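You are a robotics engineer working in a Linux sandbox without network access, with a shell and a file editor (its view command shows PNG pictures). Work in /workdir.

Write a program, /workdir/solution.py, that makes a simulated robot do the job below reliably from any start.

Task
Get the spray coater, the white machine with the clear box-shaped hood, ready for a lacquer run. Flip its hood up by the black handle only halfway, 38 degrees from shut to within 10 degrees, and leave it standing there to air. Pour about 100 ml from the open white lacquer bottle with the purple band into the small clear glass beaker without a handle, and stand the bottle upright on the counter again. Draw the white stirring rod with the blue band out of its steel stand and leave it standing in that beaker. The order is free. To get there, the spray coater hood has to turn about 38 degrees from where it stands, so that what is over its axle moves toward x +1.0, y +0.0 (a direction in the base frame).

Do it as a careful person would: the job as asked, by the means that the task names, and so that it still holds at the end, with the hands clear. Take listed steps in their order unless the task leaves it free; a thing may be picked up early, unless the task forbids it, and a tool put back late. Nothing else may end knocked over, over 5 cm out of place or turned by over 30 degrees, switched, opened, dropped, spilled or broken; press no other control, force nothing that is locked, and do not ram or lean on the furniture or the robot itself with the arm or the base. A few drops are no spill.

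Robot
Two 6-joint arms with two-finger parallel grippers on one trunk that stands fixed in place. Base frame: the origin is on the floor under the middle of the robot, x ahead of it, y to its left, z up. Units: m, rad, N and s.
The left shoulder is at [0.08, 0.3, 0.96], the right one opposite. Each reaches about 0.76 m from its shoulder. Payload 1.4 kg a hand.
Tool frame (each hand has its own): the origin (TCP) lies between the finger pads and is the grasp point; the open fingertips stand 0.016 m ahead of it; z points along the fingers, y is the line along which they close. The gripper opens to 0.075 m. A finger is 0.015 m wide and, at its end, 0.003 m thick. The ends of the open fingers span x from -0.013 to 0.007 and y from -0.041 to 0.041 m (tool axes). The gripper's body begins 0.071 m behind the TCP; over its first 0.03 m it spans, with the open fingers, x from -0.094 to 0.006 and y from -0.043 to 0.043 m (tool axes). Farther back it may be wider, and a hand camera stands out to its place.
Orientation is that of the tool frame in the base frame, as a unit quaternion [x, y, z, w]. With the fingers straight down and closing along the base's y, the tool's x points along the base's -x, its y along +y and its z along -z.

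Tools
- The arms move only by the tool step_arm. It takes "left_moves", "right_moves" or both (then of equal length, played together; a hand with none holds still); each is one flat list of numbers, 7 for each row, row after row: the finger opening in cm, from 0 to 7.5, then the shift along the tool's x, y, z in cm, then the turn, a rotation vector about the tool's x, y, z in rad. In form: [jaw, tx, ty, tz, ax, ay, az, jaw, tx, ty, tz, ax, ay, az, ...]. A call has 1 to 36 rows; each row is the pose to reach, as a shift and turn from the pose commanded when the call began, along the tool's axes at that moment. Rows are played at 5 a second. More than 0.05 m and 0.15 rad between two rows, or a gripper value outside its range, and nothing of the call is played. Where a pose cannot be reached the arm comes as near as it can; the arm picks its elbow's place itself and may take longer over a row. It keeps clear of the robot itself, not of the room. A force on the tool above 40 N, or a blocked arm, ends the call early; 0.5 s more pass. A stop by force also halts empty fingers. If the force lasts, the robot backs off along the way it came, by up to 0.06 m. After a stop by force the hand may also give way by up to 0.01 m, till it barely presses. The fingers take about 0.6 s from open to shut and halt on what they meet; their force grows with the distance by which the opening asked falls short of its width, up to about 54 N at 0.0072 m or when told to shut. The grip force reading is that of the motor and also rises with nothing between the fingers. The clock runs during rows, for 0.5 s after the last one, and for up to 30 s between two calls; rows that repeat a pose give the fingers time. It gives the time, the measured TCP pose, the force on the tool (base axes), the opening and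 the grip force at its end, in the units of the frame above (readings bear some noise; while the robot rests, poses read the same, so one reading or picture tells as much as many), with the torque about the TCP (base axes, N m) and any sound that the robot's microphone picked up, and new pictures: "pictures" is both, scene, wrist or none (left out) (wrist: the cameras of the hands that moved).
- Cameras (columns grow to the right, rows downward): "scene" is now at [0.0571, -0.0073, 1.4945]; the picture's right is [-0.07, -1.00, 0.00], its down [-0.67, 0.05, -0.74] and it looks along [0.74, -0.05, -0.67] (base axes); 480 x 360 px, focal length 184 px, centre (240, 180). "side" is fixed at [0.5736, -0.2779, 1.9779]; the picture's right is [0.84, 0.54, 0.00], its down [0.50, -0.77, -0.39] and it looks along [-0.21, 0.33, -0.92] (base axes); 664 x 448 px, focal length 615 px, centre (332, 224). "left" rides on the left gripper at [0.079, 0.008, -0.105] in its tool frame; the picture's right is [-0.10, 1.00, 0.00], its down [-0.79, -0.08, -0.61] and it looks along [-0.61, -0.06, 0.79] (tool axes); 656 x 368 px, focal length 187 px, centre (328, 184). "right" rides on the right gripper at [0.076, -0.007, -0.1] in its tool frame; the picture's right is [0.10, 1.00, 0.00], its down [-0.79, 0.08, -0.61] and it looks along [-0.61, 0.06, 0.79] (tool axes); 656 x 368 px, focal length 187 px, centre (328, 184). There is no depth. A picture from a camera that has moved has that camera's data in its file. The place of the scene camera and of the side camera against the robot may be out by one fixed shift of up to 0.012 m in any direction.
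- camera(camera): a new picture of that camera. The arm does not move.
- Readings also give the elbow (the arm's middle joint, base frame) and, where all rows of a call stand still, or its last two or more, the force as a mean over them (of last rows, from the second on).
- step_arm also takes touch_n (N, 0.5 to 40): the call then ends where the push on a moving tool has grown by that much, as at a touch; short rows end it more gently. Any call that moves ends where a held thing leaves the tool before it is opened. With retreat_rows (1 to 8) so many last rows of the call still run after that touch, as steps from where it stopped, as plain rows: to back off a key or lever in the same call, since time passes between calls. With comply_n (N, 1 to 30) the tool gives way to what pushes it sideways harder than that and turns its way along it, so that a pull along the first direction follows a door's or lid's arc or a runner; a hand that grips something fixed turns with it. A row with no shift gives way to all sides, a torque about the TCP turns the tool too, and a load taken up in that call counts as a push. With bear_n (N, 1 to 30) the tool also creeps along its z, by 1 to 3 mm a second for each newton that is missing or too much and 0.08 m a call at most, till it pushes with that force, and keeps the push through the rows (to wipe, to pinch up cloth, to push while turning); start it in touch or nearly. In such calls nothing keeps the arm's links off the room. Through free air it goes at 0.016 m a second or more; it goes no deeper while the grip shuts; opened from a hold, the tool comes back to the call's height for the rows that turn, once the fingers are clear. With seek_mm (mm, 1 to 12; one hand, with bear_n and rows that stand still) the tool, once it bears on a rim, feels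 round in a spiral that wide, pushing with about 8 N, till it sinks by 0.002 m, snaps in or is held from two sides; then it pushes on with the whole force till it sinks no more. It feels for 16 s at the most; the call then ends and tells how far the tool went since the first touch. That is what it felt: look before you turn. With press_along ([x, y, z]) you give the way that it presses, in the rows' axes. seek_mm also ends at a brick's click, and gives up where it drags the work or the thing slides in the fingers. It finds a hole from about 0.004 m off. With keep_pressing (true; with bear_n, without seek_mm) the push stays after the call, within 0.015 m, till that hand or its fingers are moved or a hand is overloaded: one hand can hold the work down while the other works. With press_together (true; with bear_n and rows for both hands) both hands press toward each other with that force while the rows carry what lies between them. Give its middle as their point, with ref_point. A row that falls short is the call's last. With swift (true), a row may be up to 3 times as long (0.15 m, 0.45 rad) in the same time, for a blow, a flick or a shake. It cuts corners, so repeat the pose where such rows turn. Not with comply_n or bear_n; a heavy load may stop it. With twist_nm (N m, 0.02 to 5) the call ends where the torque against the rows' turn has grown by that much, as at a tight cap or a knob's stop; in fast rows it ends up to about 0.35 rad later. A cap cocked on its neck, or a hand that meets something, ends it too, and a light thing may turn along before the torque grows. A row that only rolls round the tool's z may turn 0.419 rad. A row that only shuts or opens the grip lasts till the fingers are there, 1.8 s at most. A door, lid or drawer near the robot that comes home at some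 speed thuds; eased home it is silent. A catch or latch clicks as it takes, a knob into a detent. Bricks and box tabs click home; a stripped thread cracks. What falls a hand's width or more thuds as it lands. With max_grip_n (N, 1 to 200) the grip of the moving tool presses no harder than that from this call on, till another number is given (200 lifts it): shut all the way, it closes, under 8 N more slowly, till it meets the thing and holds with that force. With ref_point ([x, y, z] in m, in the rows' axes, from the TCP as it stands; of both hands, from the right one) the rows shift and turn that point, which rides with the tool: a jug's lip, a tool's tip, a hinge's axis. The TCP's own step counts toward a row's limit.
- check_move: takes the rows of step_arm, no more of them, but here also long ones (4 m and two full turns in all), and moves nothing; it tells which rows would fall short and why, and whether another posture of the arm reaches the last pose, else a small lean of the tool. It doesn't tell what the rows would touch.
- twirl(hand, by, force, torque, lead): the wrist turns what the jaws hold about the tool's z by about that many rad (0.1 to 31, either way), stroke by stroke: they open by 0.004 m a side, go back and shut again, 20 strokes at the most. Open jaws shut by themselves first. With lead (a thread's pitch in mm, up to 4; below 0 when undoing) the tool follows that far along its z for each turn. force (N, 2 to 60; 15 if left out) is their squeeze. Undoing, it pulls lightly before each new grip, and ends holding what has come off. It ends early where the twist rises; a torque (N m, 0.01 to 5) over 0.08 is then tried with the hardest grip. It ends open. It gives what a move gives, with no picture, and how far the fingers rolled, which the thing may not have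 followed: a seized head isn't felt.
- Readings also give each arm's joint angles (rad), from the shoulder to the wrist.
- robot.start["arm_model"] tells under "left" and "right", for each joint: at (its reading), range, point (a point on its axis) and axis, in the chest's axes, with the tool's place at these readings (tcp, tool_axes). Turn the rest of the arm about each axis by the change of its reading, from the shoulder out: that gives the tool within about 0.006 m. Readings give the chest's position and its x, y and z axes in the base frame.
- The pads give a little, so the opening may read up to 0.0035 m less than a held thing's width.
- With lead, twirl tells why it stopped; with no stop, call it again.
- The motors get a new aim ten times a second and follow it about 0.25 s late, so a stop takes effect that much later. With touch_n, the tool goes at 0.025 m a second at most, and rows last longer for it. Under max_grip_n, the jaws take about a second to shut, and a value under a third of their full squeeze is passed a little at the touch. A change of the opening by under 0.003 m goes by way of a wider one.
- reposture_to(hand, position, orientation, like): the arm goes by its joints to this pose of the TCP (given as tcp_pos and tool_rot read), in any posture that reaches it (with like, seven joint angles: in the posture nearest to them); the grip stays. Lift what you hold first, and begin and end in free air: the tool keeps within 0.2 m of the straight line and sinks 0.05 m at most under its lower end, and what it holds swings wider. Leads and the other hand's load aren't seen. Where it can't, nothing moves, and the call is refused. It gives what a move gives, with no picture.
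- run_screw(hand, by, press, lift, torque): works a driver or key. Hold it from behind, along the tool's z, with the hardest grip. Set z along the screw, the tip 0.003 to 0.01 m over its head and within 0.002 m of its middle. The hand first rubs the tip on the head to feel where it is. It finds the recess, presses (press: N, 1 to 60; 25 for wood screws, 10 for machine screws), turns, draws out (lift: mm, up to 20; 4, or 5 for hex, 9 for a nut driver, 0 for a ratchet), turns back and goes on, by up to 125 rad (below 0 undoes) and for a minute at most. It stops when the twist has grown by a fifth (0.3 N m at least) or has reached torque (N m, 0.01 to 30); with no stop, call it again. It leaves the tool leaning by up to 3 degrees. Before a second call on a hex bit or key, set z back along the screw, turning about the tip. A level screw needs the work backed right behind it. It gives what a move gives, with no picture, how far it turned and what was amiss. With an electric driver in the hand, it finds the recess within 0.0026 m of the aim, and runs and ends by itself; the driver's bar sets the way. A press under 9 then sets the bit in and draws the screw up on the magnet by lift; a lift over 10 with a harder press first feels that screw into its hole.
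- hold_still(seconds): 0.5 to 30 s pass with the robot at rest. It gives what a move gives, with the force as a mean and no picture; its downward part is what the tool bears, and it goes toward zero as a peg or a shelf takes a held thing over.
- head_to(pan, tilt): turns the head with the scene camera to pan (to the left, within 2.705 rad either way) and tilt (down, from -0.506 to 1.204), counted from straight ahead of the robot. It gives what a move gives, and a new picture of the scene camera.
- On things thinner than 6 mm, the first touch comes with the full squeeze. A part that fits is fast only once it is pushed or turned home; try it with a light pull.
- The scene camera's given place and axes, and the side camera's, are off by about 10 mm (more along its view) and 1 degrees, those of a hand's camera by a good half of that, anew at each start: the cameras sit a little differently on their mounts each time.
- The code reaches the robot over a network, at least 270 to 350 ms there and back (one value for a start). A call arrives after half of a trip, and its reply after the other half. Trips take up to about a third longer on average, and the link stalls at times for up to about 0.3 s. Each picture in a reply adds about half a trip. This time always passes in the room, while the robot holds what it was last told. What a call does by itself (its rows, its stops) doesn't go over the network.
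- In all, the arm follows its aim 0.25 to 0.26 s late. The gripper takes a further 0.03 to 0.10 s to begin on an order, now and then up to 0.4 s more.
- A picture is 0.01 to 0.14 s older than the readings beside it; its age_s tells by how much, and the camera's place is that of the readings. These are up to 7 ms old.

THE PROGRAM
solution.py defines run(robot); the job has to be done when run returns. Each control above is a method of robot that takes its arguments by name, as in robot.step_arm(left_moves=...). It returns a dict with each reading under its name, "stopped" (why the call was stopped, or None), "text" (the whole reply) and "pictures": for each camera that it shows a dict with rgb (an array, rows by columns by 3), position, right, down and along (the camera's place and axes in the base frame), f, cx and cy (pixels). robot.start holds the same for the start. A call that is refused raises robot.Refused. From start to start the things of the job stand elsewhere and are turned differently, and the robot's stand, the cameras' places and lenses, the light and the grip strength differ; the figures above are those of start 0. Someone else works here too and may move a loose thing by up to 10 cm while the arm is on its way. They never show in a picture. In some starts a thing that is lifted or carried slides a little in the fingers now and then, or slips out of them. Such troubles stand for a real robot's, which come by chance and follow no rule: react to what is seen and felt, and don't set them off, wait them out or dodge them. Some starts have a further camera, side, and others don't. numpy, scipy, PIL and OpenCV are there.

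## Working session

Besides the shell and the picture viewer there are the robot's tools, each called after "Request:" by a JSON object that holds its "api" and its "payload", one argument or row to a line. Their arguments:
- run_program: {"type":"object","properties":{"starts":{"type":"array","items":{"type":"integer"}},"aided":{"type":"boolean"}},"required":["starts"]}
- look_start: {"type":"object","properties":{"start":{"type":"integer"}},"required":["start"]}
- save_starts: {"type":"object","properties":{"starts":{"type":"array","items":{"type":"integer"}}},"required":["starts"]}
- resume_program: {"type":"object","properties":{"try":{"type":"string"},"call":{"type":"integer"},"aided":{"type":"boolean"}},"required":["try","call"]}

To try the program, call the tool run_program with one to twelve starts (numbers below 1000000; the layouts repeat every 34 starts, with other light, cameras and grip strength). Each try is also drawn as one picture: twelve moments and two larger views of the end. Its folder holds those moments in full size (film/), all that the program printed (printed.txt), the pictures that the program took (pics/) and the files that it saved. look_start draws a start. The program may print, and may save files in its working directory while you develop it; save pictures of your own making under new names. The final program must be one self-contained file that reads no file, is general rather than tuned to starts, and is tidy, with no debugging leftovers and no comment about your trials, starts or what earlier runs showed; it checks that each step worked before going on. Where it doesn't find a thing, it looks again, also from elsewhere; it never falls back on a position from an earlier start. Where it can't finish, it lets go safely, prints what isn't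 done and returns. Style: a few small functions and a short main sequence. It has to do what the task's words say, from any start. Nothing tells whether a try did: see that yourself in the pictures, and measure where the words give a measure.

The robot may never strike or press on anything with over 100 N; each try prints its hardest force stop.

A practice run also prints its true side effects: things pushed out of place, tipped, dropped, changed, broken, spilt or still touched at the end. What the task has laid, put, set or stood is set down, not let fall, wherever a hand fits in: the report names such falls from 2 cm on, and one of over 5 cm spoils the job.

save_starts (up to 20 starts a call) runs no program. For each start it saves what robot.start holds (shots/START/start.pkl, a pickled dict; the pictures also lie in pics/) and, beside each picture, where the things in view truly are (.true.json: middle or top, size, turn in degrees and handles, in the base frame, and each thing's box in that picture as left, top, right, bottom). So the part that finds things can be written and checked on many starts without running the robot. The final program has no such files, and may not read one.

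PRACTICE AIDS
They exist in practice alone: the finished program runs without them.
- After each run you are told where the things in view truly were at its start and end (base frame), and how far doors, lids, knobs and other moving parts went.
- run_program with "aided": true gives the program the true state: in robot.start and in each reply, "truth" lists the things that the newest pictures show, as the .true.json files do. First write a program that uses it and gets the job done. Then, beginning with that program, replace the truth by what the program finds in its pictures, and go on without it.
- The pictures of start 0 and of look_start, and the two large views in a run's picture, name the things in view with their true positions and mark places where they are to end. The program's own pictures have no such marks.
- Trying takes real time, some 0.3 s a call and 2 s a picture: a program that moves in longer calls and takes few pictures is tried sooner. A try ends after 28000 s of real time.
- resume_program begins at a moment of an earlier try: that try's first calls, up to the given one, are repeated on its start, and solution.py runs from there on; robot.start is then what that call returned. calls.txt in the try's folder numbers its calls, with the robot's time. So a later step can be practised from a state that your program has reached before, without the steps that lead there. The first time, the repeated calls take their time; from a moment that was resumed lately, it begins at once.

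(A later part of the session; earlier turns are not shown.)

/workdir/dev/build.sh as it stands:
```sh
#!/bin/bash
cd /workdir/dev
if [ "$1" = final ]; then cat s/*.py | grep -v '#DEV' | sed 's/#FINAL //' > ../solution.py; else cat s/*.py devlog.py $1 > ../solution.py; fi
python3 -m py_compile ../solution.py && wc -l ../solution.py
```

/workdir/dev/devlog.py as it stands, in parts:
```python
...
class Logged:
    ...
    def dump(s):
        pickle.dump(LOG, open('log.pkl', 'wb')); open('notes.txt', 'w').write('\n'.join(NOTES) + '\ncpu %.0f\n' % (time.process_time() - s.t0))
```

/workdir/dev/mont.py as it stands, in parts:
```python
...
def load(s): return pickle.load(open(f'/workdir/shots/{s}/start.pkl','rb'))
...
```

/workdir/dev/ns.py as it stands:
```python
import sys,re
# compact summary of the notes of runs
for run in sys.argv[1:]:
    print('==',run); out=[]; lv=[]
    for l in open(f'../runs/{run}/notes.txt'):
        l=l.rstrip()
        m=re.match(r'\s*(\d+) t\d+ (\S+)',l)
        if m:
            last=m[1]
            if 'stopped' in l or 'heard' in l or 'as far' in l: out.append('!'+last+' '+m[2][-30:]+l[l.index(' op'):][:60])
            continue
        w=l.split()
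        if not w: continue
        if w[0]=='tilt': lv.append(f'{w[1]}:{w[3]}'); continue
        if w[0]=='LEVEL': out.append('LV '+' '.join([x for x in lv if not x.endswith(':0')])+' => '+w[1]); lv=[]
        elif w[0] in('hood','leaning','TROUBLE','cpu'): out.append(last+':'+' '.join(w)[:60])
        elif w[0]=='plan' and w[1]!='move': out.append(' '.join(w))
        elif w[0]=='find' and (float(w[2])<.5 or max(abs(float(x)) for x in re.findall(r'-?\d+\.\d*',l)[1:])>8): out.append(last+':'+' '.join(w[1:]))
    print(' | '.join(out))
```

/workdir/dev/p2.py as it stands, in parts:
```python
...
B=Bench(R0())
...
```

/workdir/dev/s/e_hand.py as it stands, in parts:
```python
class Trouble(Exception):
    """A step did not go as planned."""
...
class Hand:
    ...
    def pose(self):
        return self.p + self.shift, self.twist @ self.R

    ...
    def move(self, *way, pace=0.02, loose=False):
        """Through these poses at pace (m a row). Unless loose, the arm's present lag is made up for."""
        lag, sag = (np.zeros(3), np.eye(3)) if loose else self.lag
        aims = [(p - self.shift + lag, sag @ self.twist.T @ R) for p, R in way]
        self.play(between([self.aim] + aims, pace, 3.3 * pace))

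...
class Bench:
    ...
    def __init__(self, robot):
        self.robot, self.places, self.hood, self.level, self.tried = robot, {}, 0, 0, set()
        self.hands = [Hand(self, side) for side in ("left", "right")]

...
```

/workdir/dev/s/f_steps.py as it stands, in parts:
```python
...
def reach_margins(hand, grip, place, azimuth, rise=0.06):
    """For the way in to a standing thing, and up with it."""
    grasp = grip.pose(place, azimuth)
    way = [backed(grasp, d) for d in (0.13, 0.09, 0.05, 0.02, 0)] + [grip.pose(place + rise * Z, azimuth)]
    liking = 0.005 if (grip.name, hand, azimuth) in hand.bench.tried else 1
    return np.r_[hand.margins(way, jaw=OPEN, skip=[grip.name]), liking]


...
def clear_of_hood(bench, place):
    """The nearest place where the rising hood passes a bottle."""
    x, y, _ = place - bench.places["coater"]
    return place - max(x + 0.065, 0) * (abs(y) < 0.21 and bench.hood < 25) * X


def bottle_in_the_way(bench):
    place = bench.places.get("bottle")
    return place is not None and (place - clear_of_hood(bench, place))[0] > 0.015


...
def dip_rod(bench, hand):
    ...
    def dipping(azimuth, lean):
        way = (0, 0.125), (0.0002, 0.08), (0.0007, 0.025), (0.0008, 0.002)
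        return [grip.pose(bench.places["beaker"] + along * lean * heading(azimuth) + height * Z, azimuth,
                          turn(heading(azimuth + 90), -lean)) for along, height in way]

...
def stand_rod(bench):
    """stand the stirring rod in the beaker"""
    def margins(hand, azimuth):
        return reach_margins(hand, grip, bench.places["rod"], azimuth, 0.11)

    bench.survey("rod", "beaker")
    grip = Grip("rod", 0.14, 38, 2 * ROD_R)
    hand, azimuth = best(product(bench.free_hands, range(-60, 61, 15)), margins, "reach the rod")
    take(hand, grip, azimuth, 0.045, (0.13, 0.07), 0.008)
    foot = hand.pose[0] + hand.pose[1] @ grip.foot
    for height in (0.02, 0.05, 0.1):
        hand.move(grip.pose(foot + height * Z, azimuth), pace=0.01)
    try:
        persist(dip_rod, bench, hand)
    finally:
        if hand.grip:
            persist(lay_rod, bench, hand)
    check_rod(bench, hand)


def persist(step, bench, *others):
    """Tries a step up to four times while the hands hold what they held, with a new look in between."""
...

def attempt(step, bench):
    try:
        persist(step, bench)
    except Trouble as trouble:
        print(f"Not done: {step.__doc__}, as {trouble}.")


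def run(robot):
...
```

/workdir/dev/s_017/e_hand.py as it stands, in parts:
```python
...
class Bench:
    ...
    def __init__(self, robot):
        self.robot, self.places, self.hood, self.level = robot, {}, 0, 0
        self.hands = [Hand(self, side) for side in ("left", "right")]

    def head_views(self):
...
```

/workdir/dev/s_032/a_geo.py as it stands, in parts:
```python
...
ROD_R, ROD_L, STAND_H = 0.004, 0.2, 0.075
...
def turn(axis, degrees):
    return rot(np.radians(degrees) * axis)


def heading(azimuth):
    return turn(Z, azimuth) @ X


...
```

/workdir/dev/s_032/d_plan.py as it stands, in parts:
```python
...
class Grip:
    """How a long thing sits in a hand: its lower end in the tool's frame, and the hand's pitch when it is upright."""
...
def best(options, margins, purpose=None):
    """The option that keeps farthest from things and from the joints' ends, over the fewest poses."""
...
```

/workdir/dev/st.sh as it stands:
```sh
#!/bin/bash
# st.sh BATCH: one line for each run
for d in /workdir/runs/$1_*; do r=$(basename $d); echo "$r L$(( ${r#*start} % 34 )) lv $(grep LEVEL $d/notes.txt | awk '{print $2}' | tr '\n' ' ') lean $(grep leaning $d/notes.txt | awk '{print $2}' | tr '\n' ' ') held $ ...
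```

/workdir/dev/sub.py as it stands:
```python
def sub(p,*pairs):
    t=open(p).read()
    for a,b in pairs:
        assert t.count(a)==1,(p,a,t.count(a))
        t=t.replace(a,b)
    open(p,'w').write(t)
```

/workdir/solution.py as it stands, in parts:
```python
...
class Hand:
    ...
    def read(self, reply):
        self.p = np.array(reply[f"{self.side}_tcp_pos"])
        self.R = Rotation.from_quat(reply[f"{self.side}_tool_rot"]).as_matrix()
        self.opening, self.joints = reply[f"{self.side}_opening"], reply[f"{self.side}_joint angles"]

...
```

```bash
cd /workdir/dev; python3 - <<'EOF'
from sub import sub
sub('s/f_steps.py',
("way = (0, 0.125), (0.0002, 0.08)","way = (0, 0.135), (0.0002, 0.08)"),
("""        hand.move(grip.pose(foot + height * Z, azimuth), pace=0.01)
    try:
""","""        hand.move(grip.pose(foot + height * Z, azimuth), pace=0.01)
    del bench.places["rod"]
    if pour_lacquer in bench.undone:  # the rod may have stood in its way
        attempt(pour_lacquer, bench)
    try:
"""),
("""def attempt(step, bench):
    try:
        persist(step, bench)
    except Trouble as trouble:
        print(f"Not done: {step.__doc__}, as {trouble}.")
""","""def attempt(step, bench):
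    try:
        persist(step, bench)
        bench.undone.pop(step, None)
    except Trouble as trouble:
        bench.undone[step] = trouble
"""),
("""        attempt(step, bench)
    robot.dump()""","""        attempt(step, bench)
    for step, trouble in bench.undone.items():
        print(f"Not done: {step.__doc__}, as {trouble}.")
    robot.dump()"""))
sub('s/e_hand.py',
("""        self.robot, self.places, self.hood, self.level, self.tried = robot, {}, 0, 0, set()
""","""        self.robot, self.places, self.hood, self.level = robot, {}, 0, 0
        self.tried, self.undone = set(), {}
"""))
EOF
./build.sh; cat > p4.py <<'EOF'
from p2 import *
O=pickle.load(open(f'/tmp/p2_{sys.argv[1]}.pkl','rb'))
def room(options,margins):
    o=best(options,margins); return o,round(1000*margins(*o).min())
R=[]
for W,hood,p in O:
    B.places=dict(W); B.hood=0; B.tried=set(); c=W['coater']; f=lambda n:(1000*(W[n]-c)[:2]).round().astype(int)
    if bottle_in_the_way(B): B.places['bottle']=clear_of_hood(B,W['bottle'])
    shut, raised = product((0, 12), (0, 12, 24)), product((-25, -12), (-10, -18))
    _,r1=room(list(product(B.hands, shut, raised, (90, -90))),hood_margins)
    B.hood=38; grip=Grip("rod", 0.14, 38, 2 * ROD_R)
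    (hand,az),r2=room(list(product(B.hands, range(-60, 61, 15))),lambda hand,azimuth:reach_margins(hand, grip, B.places["rod"], azimuth, 0.11))
    def dipping(azimuth, lean):
        way = (0, 0.135), (0.0002, 0.08), (0.0007, 0.025), (0.0008, 0.002)
        return [grip.pose(B.places["beaker"] + along * lean * heading(azimuth) + height * Z, azimuth, turn(heading(azimuth + 90), -lean)) for along, height in way]
    def watching(azimuth, back, height): return grip.pose(B.places["beaker"] - back * heading(azimuth) + height * Z, azimuth)
    def margins(azimuth, lean, *lookout):
        room = np.r_[hand.margins([watching(azimuth, *lookout)], grip), hand.margins(dipping(azimuth, lean), jaw=0.03, skip=["rod"])]
        return room - 0.0005 * (lean - 12) - 0.1 * (lookout[1] - 0.035)
    _,r3=room([(azimuth, lean, *lookout) for azimuth, lean, lookout in product(range(-60, 61, 15), (12, 22), ((0.13, 0.035), (0.16, 0.05), (0.22, 0.11)))],margins)
    R.append((r1,r2,r3))
    if min(R[-1])<10: print((1000*c[:2]).round().astype(int),'bottle',f('bottle'),'beaker',f('beaker'),'rod',f('rod'),hand.side,R[-1],flush=True)
print(np.percentile(R,[0,2,10,50],axis=0))
EOF
time (python3 p4.py 1 > /tmp/o0 & python3 p4.py 2 > /tmp/o1; wait); cat /tmp/o0 /tmp/o1
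```

```text
1088 ../solution.py
[589 -83] bottle [ -77 -248] beaker [ -81 -136] rod [-141  211] left (61, 61, 7)
[628 -18] bottle [ -11 -230] beaker [ -34 -108] rod [-141  179] left (27, 59, 8)
[[21.  26.   7. ]
 [24.  39.  23. ]
 [27.  55.  23. ]
 [46.5 61.  34. ]]
[[20.  20.  13. ]
 [21.  38.5 23. ]
 [24.9 46.8 26.8]
 [45.  61.  34. ]]
real	4m8.959s
user	8m5.880s
sys	0m0.212s
```

```bash
cd /workdir/dev; cat > devlate.py <<'EOF'
_pour_lacquer = pour_lacquer
def pour_lacquer(bench):
    """pour"""
    if "rod" in bench.places: raise Trouble("there is no room (forced)")
    return _pour_lacquer(bench)
EOF
./build.sh devlate.py
```

```text
1093 ../solution.py
```

Request:
{"api": "run_program", "payload": {
  "starts": [16,32,13,7],
  "aided": true
}}

```text
start 16: the program ran to its end; ended at 154 s after 55 calls; force stops 0; side effects: none; picture: runs/034_start16/film.png
truly, at the start (base frame, m): spray coater hood middle [0.727, 0.12, 1.112], turned to -0.0 degrees (shut 0.0, open 75.0); lacquer bottle middle [0.483, -0.107, 0.994], turned -83.0 degrees; lab beaker middle [0.556, 0.287, 0.947], turned 71.0 degrees; wash counter top [0.5, -0.05, 0.9], turned -90.0 degrees; stirring rod middle [0.445, 0.33, 1.008], turned -180.0 degrees; stirring rod stand middle [0.445, 0.33, 0.937], turned -180.0 degrees; lid middle [0.52, -0.21, 0.908], turned -180.0 degrees; spray coater power switch middle [0.603, 0.252, 0.946], turned to -7.0 degrees (shut -7.0, open 7.0); spray coater stop button middle [0.604, 0.154, 0.946], slid to -0.0 (shut 0.0, open 0.003); circuit board middle [0.5, -0.65, 0.908], turned -180.0 degrees; ultraviolet curing box power switch middle [0.713, -0.261, 1.048], turned to -7.0 degrees (shut -7.0, open 7.0); wash cupboard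 second door middle [0.41, 0.415, 0.493], turned to 0.0 degrees (shut 0.0, open 95.0); potting mould middle [0.5, 0.638, 0.925], turned -90.0 degrees
truly, at the end (base frame, m): spray coater hood middle [0.729, 0.12, 1.231], turned to 37.5 degrees (shut 0.0, open 75.0); lacquer bottle middle [0.483, -0.107, 0.994], turned -83.0 degrees; lab beaker middle [0.556, 0.287, 0.947], turned 71.0 degrees; wash counter top [0.5, -0.05, 0.9], turned -90.0 degrees; stirring rod middle [0.532, 0.287, 0.992], turned -179.0 degrees; stirring rod stand middle [0.445, 0.33, 0.937], turned -180.0 degrees; lid middle [0.52, -0.21, 0.908], turned -180.0 degrees; potting mould middle [0.5, 0.638, 0.925], turned -90.0 degrees; circuit board middle [0.5, -0.65, 0.908], turned -180.0 degrees; spray coater power switch middle [0.603, 0.252, 0.946], turned to -7.0 degrees (shut -7.0, open 7.0); spray coater start button middle [0.604, 0.204, 0.946], slid to -0.0 (shut 0.0, open 0.003)
truly, parts that move: spray coater hood turns from 0 (shut) to 75 (open) degrees: -0 at the start, -0 to 37.5 on the way, 37.5 at the end; spray coater power switch turns from -7 (shut) to 7 (open) degrees: -7 at the start, -7 to -7 on the way, -7 at the end; spray coater stop button slides from 0 (shut) to 3 (open) mm: -0 at the start, -0 to -0 on the way, -0 at the end; ultraviolet curing box power switch turns from -7 (shut) to 7 (open) degrees: -7 at the start, -7 to -7 on the way, -7 at the end; wash cupboard second door turns from 0 (shut) to 95 (open) degrees: 0 at the start, 0 to 0 on the way, 0 at the end; spray coater nozzle slides from 0 (shut) to 140 (open) mm: 0 at the start, 0 to 0 on the way, 0 at the end; spray coater dip tube slides from 0 (shut) to 210 (open) mm: 210 at the start, 210 to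 210 on the way, 210 at the end; vacuum chamber vent valve turns from 0 (shut) to 90 (open) degrees: 0 at the start, 0 to 0 on the way, 0 at the end
Trying again, as there is no room (forced).
Trying again, as there is no room (forced).
Trying again, as there is no room (forced).
Trying again, as there is no room to take the bottle and pour.
Trying again, as there is no room to take the bottle and pour.
Trying again, as there is no room to take the bottle and pour.
Not done: pour, as there is no room to take the bottle and pour.

start 32: the program ran to its end; ended at 290 s after 176 calls; force stops 0; side effects: none; picture: runs/034_start32/film.png
truly, at the start (base frame, m): spray coater hood middle [0.727, 0.07, 1.112], turned to -0.0 degrees (shut 0.0, open 75.0); lacquer bottle middle [0.538, -0.18, 0.994], turned -66.0 degrees; lab beaker middle [0.538, 0.141, 0.947], turned 180.0 degrees; wash counter top [0.5, -0.1, 0.9], turned -90.0 degrees; stirring rod middle [0.445, 0.173, 1.008], turned -180.0 degrees; stirring rod stand middle [0.445, 0.173, 0.937], turned -180.0 degrees; lid middle [0.52, -0.26, 0.908], turned -180.0 degrees; potting mould middle [0.5, 0.481, 0.925], turned -90.0 degrees; spray coater power switch middle [0.603, 0.202, 0.946], turned to -7.0 degrees (shut -7.0, open 7.0); measuring jug middle [0.5, 0.64, 0.972], turned -90.0 degrees; wash cupboard second door middle [0.41, 0.365, 0.493], turned to 0.0 degrees (shut 0.0, open 95.0); vacuum chamber pump switch middle [0.633, 0.552, 0.943], turned to -7.0 degrees (shut -7.0, open 7.0); ultraviolet curing box power switch middle [0.713, -0.311, 1.048], turned to -7.0 degrees (shut -7.0, open 7.0); wash cupboard third door middle [0.41, -0.125, 0.493], turned to 0.0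 degrees (shut 0.0, open 95.0); vacuum chamber power switch middle [0.633, 0.596, 0.943], turned to -7.0 degrees (shut -7.0, open 7.0); circuit board middle [0.5, -0.7, 0.908], turned -180.0 degrees
truly, at the end (base frame, m): spray coater hood middle [0.727, 0.07, 1.224], turned to 35.2 degrees (shut 0.0, open 75.0); lacquer bottle middle [0.535, -0.182, 0.994], turned -66.0 degrees; lab beaker middle [0.541, 0.14, 0.947], turned 180.0 degrees; wash counter top [0.5, -0.1, 0.9], turned -90.0 degrees; stirring rod middle [0.515, 0.142, 0.991], turned -163.0 degrees; potting mould middle [0.5, 0.481, 0.925], turned -90.0 degrees; stirring rod stand middle [0.445, 0.173, 0.937], turned -180.0 degrees; lid middle [0.52, -0.26, 0.908], turned -180.0 degrees; measuring jug middle [0.5, 0.64, 0.972], turned -90.0 degrees; spray coater power switch middle [0.603, 0.202, 0.946], turned to -7.0 degrees (shut -7.0, open 7.0); vacuum chamber pump switch middle [0.633, 0.552, 0.943], turned to -7.0 degrees (shut -7.0, open 7.0); circuit board middle [0.5, -0.7, 0.908], turned -180.0 degrees; vacuum chamber power switch middle [0.633, 0.596, 0.943], turned to -7.0 degrees (shut -7.0, open 7.0); spray coater start button middle [0.604, 0.154, 0.946], slid to -0.0 (shut 0.0, open 0.003)
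truly, parts that move: spray coater hood turns from 0 (shut) to 75 (open) degrees: -0 at the start, -0 to 35.3 on the way, 35.2 at the end; spray coater power switch turns from -7 (shut) to 7 (open) degrees: -7 at the start, -7 to -7 on the way, -7 at the end; wash cupboard second door turns from 0 (shut) to 95 (open) degrees: 0 at the start, 0 to 0 on the way, 0 at the end; vacuum chamber pump switch turns from -7 (shut) to 7 (open) degrees: -7 at the start, -7 to -7 on the way, -7 at the end; ultraviolet curing box power switch turns from -7 (shut) to 7 (open) degrees: -7 at the start, -7 to -7 on the way, -7 at the end; wash cupboard third door turns from 0 (shut) to 95 (open) degrees: 0 at the start, 0 to 0 on the way, 0 at the end; vacuum chamber power switch turns from -7 (shut) to 7 (open) degrees: -7 at the start, -7 to -7 on the way, -7 at the end; spray coater nozzle slides from 0 (shut) to 140 (open) mm: 0 at the start, 0 to 0 on the way, 0 at the end
Trying again, as there is no room (forced).
Trying again, as there is no room (forced).
Trying again, as there is no room (forced).

start 13: the program ran to its end; ended at 275 s after 119 calls; force stops 0; side effects: none; picture: runs/034_start13/film.png
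truly, at the start (base frame, m): spray coater hood middle [0.727, 0.12, 1.112], turned to -0.0 degrees (shut 0.0, open 75.0); lacquer bottle middle [0.556, 0.005, 0.994], turned 106.0 degrees; lab beaker middle [0.458, 0.148, 0.947], turned -36.0 degrees; wash counter top [0.5, -0.05, 0.9], turned -90.0 degrees; stirring rod middle [0.445, 0.313, 1.008], turned -180.0 degrees; stirring rod stand middle [0.445, 0.313, 0.937], turned -180.0 degrees; lid middle [0.52, -0.21, 0.908], turned -180.0 degrees; spray coater power switch middle [0.603, 0.252, 0.946], turned to -7.0 degrees (shut -7.0, open 7.0); spray coater start button middle [0.604, 0.204, 0.946], slid to -0.0 (shut 0.0, open 0.003); spray coater stop button middle [0.604, 0.154, 0.946], slid to -0.0 (shut 0.0, open 0.003); circuit board middle [0.5, -0.65, 0.908], turned -180.0 degrees; potting mould middle [0.5, 0.621, 0.925], turned -90.0 degrees; wash cupboard second door middle [0.41, 0.415, 0.493], turned to 0.0 degrees (shut 0.0, open 95.0); ultraviolet curing box power switch middle [0.713, -0.261, 1.048], turned to -7.0 degrees (shut -7.0, open 7.0); ultraviolet curing box start button middle [0.714, -0.308, 1.048], slid to -0.0 (shut 0.0, open 0.003); ultraviolet curing box stop button middle [0.714, -0.356, 1.048], slid to -0.0 (shut 0.0, open 0.003)
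truly, at the end (base frame, m): spray coater hood middle [0.733, 0.12, 1.241], turned to 40.8 degrees (shut 0.0, open 75.0); lacquer bottle middle [0.526, 0.004, 0.994], turned 105.0 degrees; lab beaker middle [0.458, 0.148, 0.947], turned -36.0 degrees; wash counter top [0.5, -0.05, 0.9], turned -90.0 degrees; stirring rod middle [0.434, 0.147, 0.991], turned -168.0 degrees; stirring rod stand middle [0.445, 0.313, 0.937], turned 180.0 degrees; potting mould middle [0.5, 0.621, 0.925], turned -90.0 degrees; lid middle [0.52, -0.21, 0.908], turned -180.0 degrees; circuit board middle [0.5, -0.65, 0.908], turned -180.0 degrees; spray coater power switch middle [0.603, 0.252, 0.946], turned to -7.0 degrees (shut -7.0, open 7.0); spray coater start button middle [0.604, 0.204, 0.946], slid to -0.0 (shut 0.0, open 0.003)
truly, parts that move: spray coater hood turns from 0 (shut) to 75 (open) degrees: -0 at the start, -0 to 41.1 on the way, 40.8 at the end; spray coater power switch turns from -7 (shut) to 7 (open) degrees: -7 at the start, -7 to -7 on the way, -7 at the end; spray coater start button slides from 0 (shut) to 3 (open) mm: -0 at the start, -0 to -0 on the way, -0 at the end; spray coater stop button slides from 0 (shut) to 3 (open) mm: -0 at the start, -0 to -0 on the way, -0 at the end; wash cupboard second door turns from 0 (shut) to 95 (open) degrees: 0 at the start, 0 to 0 on the way, 0 at the end; ultraviolet curing box power switch turns from -7 (shut) to 7 (open) degrees: -7 at the start, -7 to -7 on the way, -7 at the end; ultraviolet curing box start button slides from 0 (shut) to 3 (open) mm: -0 at the start, -0 to -0 on the way, -0 at the end; ultraviolet curing box stop button slides from 0 (shut) to 3 (open) mm: -0 at the start, -0 to -0 on the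 way, -0 at the end
Trying again, as there is no room (forced).
Trying again, as there is no room (forced).
Trying again, as there is no room (forced).
Trying again, as there is no room (forced).
Trying again, as there is no room (forced).
Trying again, as there is no room (forced).

start 7: the program ran to its end; ended at 369 s after 231 calls; force stops 0; side effects: none; picture: runs/034_start7/film.png
truly, at the start (base frame, m): spray coater hood middle [0.727, 0.02, 1.112], turned to -0.0 degrees (shut 0.0, open 75.0); lacquer bottle middle [0.555, -0.213, 0.994], turned 29.0 degrees; lab beaker middle [0.556, 0.167, 0.947], turned -180.0 degrees; wash counter top [0.5, -0.15, 0.9], turned -90.0 degrees; stirring rod middle [0.445, 0.228, 1.008], turned -180.0 degrees; stirring rod stand middle [0.445, 0.228, 0.937], turned -180.0 degrees; lid middle [0.52, -0.31, 0.908], turned -180.0 degrees; potting mould middle [0.5, 0.536, 0.925], turned -90.0 degrees; spray coater power switch middle [0.603, 0.152, 0.946], turned to -7.0 degrees (shut -7.0, open 7.0); spray coater start button middle [0.604, 0.104, 0.946], slid to -0.0 (shut 0.0, open 0.003); spray coater stop button middle [0.604, 0.054, 0.946], slid to -0.0 (shut 0.0, open 0.003); vacuum chamber pump switch middle [0.633, 0.502, 0.943], turned to -7.0 degrees (shut -7.0, open 7.0); wash cupboard second door middle [0.41, 0.315, 0.493], turned to 0.0 degrees (shut 0.0, open 95.0); vacuum chamber power switch middle [0.633, 0.546, 0.943], turned to -7.0 degrees (shut -7.0, open 7.0); wash cupboard third door middle [0.41, -0.175, 0.493], turned to 0.0 degrees (shut 0.0, open 95.0); ultraviolet curing box power switch middle [0.713, -0.361, 1.048], turned to -7.0 degrees (shut -7.0, open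 7.0)
truly, at the end (base frame, m): spray coater hood middle [0.728, 0.02, 1.227], turned to 36.4 degrees (shut 0.0, open 75.0); lacquer bottle middle [0.543, -0.214, 0.994], turned 49.0 degrees; lab beaker middle [0.556, 0.167, 0.947], turned -180.0 degrees; wash counter top [0.5, -0.15, 0.9], turned -90.0 degrees; stirring rod middle [0.529, 0.166, 0.991], turned -166.0 degrees; stirring rod stand middle [0.445, 0.228, 0.937], turned 180.0 degrees; potting mould middle [0.5, 0.536, 0.925], turned -90.0 degrees; lid middle [0.52, -0.31, 0.908], turned -180.0 degrees; measuring jug middle [0.5, 0.695, 0.972], turned -90.0 degrees; vacuum chamber pump switch middle [0.633, 0.502, 0.943], turned to -7.0 degrees (shut -7.0, open 7.0); vacuum chamber power switch middle [0.633, 0.546, 0.943], turned to -7.0 degrees (shut -7.0, open 7.0)
truly, parts that move: spray coater hood turns from 0 (shut) to 75 (open) degrees: -0 at the start, -0 to 36.5 on the way, 36.4 at the end; spray coater power switch turns from -7 (shut) to 7 (open) degrees: -7 at the start, -7 to -7 on the way, -7 at the end; spray coater start button slides from 0 (shut) to 3 (open) mm: -0 at the start, -0 to -0 on the way, -0 at the end; spray coater stop button slides from 0 (shut) to 3 (open) mm: -0 at the start, -0 to -0 on the way, -0 at the end; vacuum chamber pump switch turns from -7 (shut) to 7 (open) degrees: -7 at the start, -7 to -7 on the way, -7 at the end; wash cupboard second door turns from 0 (shut) to 95 (open) degrees: 0 at the start, 0 to 0 on the way, 0 at the end; vacuum chamber power switch turns from -7 (shut) to 7 (open) degrees: -7 at the start, -7 to -7 on the way, -7 at the end; wash cupboard third door turns from 0 (shut) to 95 (open) degrees: 0 at the start, 0 to 0 on the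 way, 0 at the end
Trying again, as there is no room (forced).
Trying again, as there is no room (forced).
Trying again, as there is no room (forced).
Trying again, as the bottle slipped out of the fingers.
```

```bash
cd /workdir/dev; ./st.sh 034 | cut -c1-110; python3 ns.py 034_start32 034_start7 034_start13 | sed 's/[0-9]*:TROUBLE there is no room (forced) | //g'; grep -B5 -A4 -m1 slipped ../runs/034_start7/notes.txt | cut -c1-150 | sed 's#attempt/persist/##g'; grep -c '\*' ../runs/03[234]*/notes.txt
```

```text
034_start13 L13 lv 31.5  lean 0.74  held 0.54 tilts 21 stops 1 heard 0 minroom  Trying again, as there is no r
034_start16 L16 lv 0  lean 0.71  held  tilts 0 stops 0 heard 0 minroom -138 Trying again, as there is no room 
034_start32 L32 lv 34.5  lean 0.55  held 0.62 tilts 21 stops 0 heard 0 minroom  Trying again, as there is no r
034_start7 L7 lv 29.5  lean 0.68  held 0.74 tilts 20 stops 0 heard 0 minroom  Trying again, as there is no roo
== 034_start32
plan reach the handle ['left', 90] room 29 | 15:hood 12.9 aim 13.3 drag 6 | 16:hood 25.0 aim 26.4 drag 6.0 | 17:hood 35.9 aim 38.5 drag 6.0 | plan reach the rod ['left', -15] room 61 | 29:rod 0.49 [ 1.5 0. -0.6] | plan take the bottle and pour ['right', 20, 0] room 19 | plan pour ['right', np.float64(20.22918311805233), 40, -1] room 20 | plan put the rod into the beaker [0, 12, 0.16, 0.05] room 34 | 165:beaker 0.45 [ 8.1 -1.7 -9. ] | LV 77.8:6.0 77.8:9.0 77.8:11.0 77.8:11.5 78.6:13.5 78.6:15.0 79.4:16.5 80.2:20.5 80.2:21.5 81.0:24.5 81.0:25.5 81.8:28.5 81.8:30.5 => 34.5 | 175:leaning 0.55 [-22.3 3. 190.9 1.6] | 176:cpu 50
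== 034_start7
plan reach the handle ['left', -90] room 36 | 15:hood 11.5 aim 13.4 drag 6 | 16:hood 23.8 aim 25.0 drag 6.0 | 17:hood 36.4 aim 37.3 drag 6.0 | plan reach the rod ['left', -15] room 61 | plan take the bottle and pour ['right', 9, 0] room 8 | 50:TROUBLE the bottle slipped out of the fingers | plan take the bottle and pour ['right', 9, 10] room 5 | 55:bottle 0.78 [11.8 10.5 3.4] | plan pour ['right', np.float64(9.137509870831398), 72, -1] room 17 | plan put the rod into the beaker [0, 12, 0.16, 0.05] room 34 | LV 77.8:4.0 77.8:5.5 78.6:10.0 78.6:12.0 78.6:13.0 79.4:16.0 79.4:17.5 80.2:21.0 80.2:22.5 81.0:23.5 81.8:27.0 81.8:30.0 => 29.5 | 230:leaning 0.68 [-61.4 -7.3 177. 1.6] | 231:cpu 58
== 034_start13
plan reach the rod ['left', 0] room 61 | plan take the bottle and pour ['right', 20, 0] room 19 | plan pour ['right', np.float64(18.292585770510147), 64, -1] room 21 | plan put the rod into the beaker [0, 12, 0.13, 0.035] room 35 | LV 77.8:5.5 77.8:9.0 77.8:10.5 78.6:14.0 78.6:15.0 79.4:17.5 79.4:19.0 80.2:21.5 80.2:23.0 81.0:25.5 81.0:26.5 81.8:28.5 81.8:31.0 => 31.5 | 105:leaning 0.74 [-72.7 3.4 179.1 -2.5] | plan reach the handle ['left', -90] room 26 | !114 /persist/raise_hood/swing_hood op9.9 stopped in row 29 (left hand): the arm was blocked (h | 114:hood 8.8 aim 13.2 drag 6 | 115:hood 24.6 aim 22.3 drag 7.5 | 116:hood 39.4 aim 38.1 drag 7.5 | 119:cpu 57
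 46 t120 stand_rod/pour_lacquer/pour_lacquer/move* r p[ 548 -212 1067] lag[ 5 -1 41] sag[ 1.7 -7.1 -0.1] op73.1 
 47 t121 stand_rod/pour_lacquer/pour_lacquer/move* r p[ 553 -211 1095] lag[ 1 -1 24] sag[ 0.8 -3.5 -0.1] op25.7 
 48 t122 stand_rod/pour_lacquer/pour_lacquer/move/let_go/move r p[ 553 -210 1093] lag[ 0 -1  1] sag[-0.  -0.2 -0.2] op
 49 t124 stand_rod/pour_lacquer/pour_lacquer/move/let_go/set_jaw r p[ 553 -211 1094] lag[0 0 1] sag[ 0.1 -0.2 -0.1] op
 50 t126 stand_rod/pour_lacquer/pour_lacquer/move/let_go/move r p[ 481 -211 1105] lag[-3  0 -2] sag[-0.   0.2 -0. ] op
      TROUBLE the bottle slipped out of the fingers
      plan move [] room 23
 51 t130 stand_rod/survey/park/travel/move r p[ 210 -410 1094] lag[ 1 -1  4] sag[ 0.2 -0.4 -0.3] op74.9 
      coater 0.62
      spot hood 0.98 36.7
../runs/032_start228391/notes.txt:76
../runs/032_start27/notes.txt:108
../runs/032_start520115/notes.txt:82
../runs/033_start215297/notes.txt:3
../runs/033_start22/notes.txt:2
../runs/033_start228391/notes.txt:2
../runs/033_start24/notes.txt:7
../runs/033_start27/notes.txt:100
../runs/033_start28/notes.txt:7
../runs/033_start31/notes.txt:2
../runs/033_start517147/notes.txt:54
../runs/033_start520115/notes.txt:55
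../runs/033_start761469/notes.txt:52
../runs/034_start13/notes.txt:0
../runs/034_start16/notes.txt:0
../runs/034_start32/notes.txt:86
../runs/034_start7/notes.txt:118
```

View /workdir/runs/034_start32/film.png

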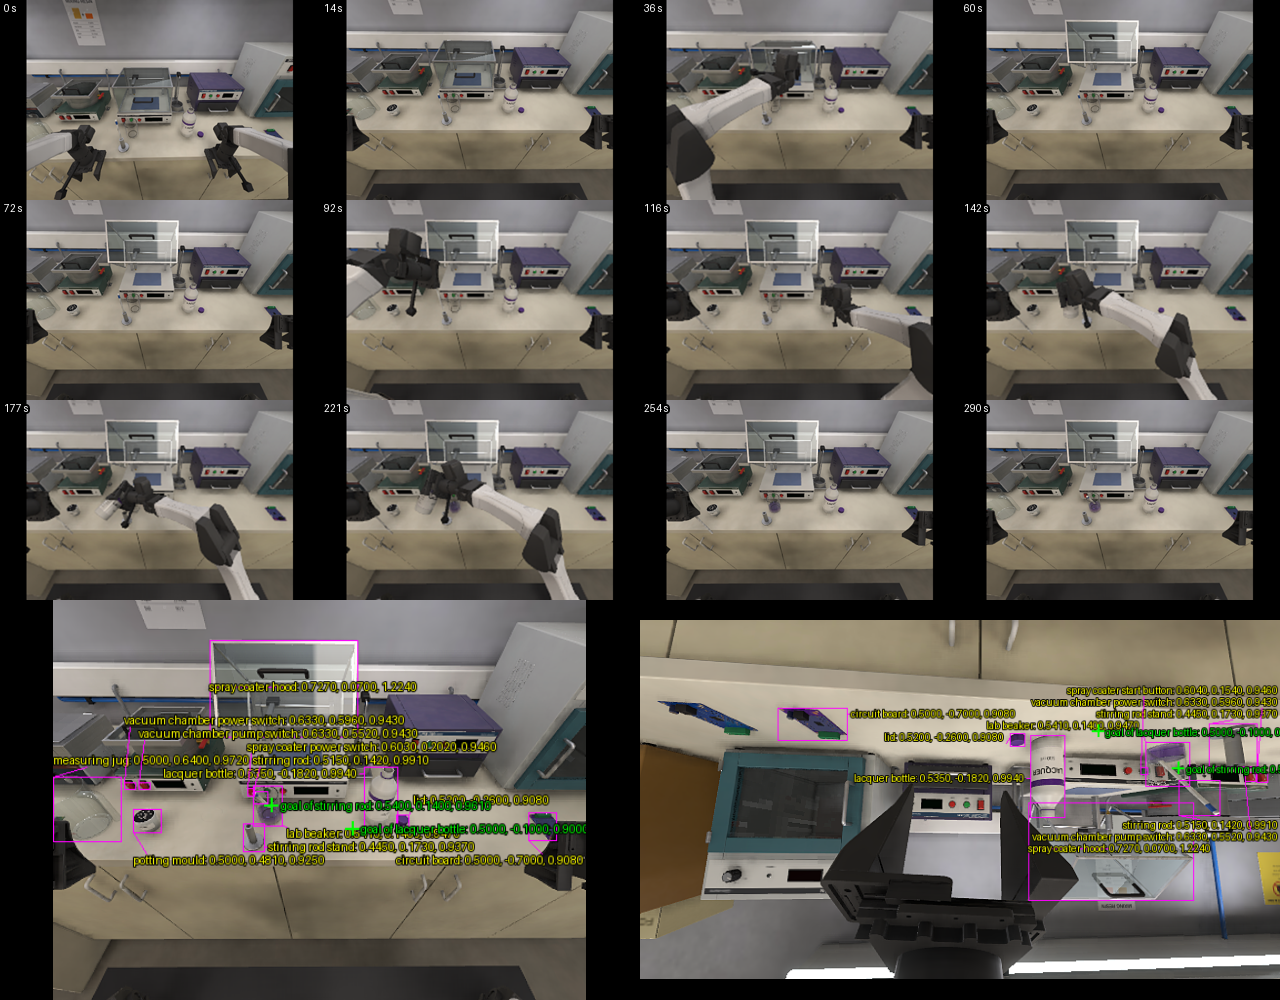

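```bash
cd /workdir/dev; python3 - <<'EOF'
s=open('s/a_geo.py').read()
s='''"""Gets the spray coater ready: hood half open, 100 ml of lacquer in the beaker, the rod standing in it.

Things are found by fitting models of their edges to the pictures, first from the head and then from the hand.
Each step is planned for the most room, checked, and tried again after a new look where it went wrong.
"""
'''+s
open('s/a_geo.py','w').write(s)
EOF
rm -rf s_034; cp -r s s_034; ./build.sh final; awk 'length>120' ../solution.py; grep -n -i -e 'note(' -e 'trace(' -e DEV -e FINAL -e pickle -e 'open(' -e truth ../solution.py; python3 -m pyflakes ../solution.py 2>&1 | head; grep -n '#' ../solution.py; python3 - <<'EOF'
import ast,re
s=open('/workdir/solution.py').read(); t=ast.parse(s)
names=[n.name for n in ast.walk(t) if isinstance(n,(ast.FunctionDef,ast.ClassDef))]+[x.id for n in t.body if isinstance(n,ast.Assign) for tg in n.targets for x in ast.walk(tg) if isinstance(x,ast.Name)]
print([n for n in names if len(re.findall(r'\b'+n+r'\b',s))<2])
print(sorted([(n.end_lineno-n.lineno+1,n.name) for n in ast.walk(t) if isinstance(n,ast.FunctionDef)])[-8:])
EOF
ls ../runs/034_start32/pics | tail -12; cat ../runs/034_start32/pics/$(ls ../runs/034_start32/pics | grep json | tail -1) | head -c 600
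```

```text
1048 ../solution.py
790:    finally:
873:    finally:
930:    finally:
1010:    finally:
python3.13: No module named pyflakes
18:HOOD_WEIGHT, HOOD_DRAG = 4, 6  # N at the handle
19:STIFFNESS = np.array([80, 80, 80, 10, 10, 10])  # N m / rad
20:LEVEL = 0.0315  # of 100 ml in the beaker
63:# Colours as weights on the logarithm of red, green and blue.
324:# For each thing its model and the least score that counts as seeing it.
338:# Balls (x, y, z, radius) that fill half of a hand, and (height, radius) that fill a carried thing.
347:# Boxes from the coater's place: the counter, the coater, its neighbours, and the clutter in front of those.
352:# The loose things as posts (radius, height).
763:        with suppress(Blocked):  # the soft arm may fall far behind its aim; the next stroke goes on from there
867:            if not lacquer_level(view, bench.places["beaker"]):  # lacquer bends the light that shows its bottom
1006:    if pour_lacquer in bench.undone:  # the rod may have stood in its way
[]
[(18, 'spot'), (20, 'level'), (21, 'stand_rod'), (24, 'swing_hood'), (27, 'dip_rod'), (27, 'raise_hood'), (28, 'pour_lacquer'), (33, 'pour')]
158_right.json
158_right.png
179_right.json
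179_right.png
188_scene.json
188_scene.png
190_left.json
190_left.png
201_left.json
201_left.png
204_scene.json
204_scene.png
{"position": [0.0536, -0.0, 1.4885], "right": [-0.0005, -1.0, 0.0], "down": [-0.7167, 0.0004, -0.6974], "along": [0.6974, -0.0004, -0.7167], "f": 215.0, "cx": 240.0, "cy": 180.0, "age_s": 0.047}
```

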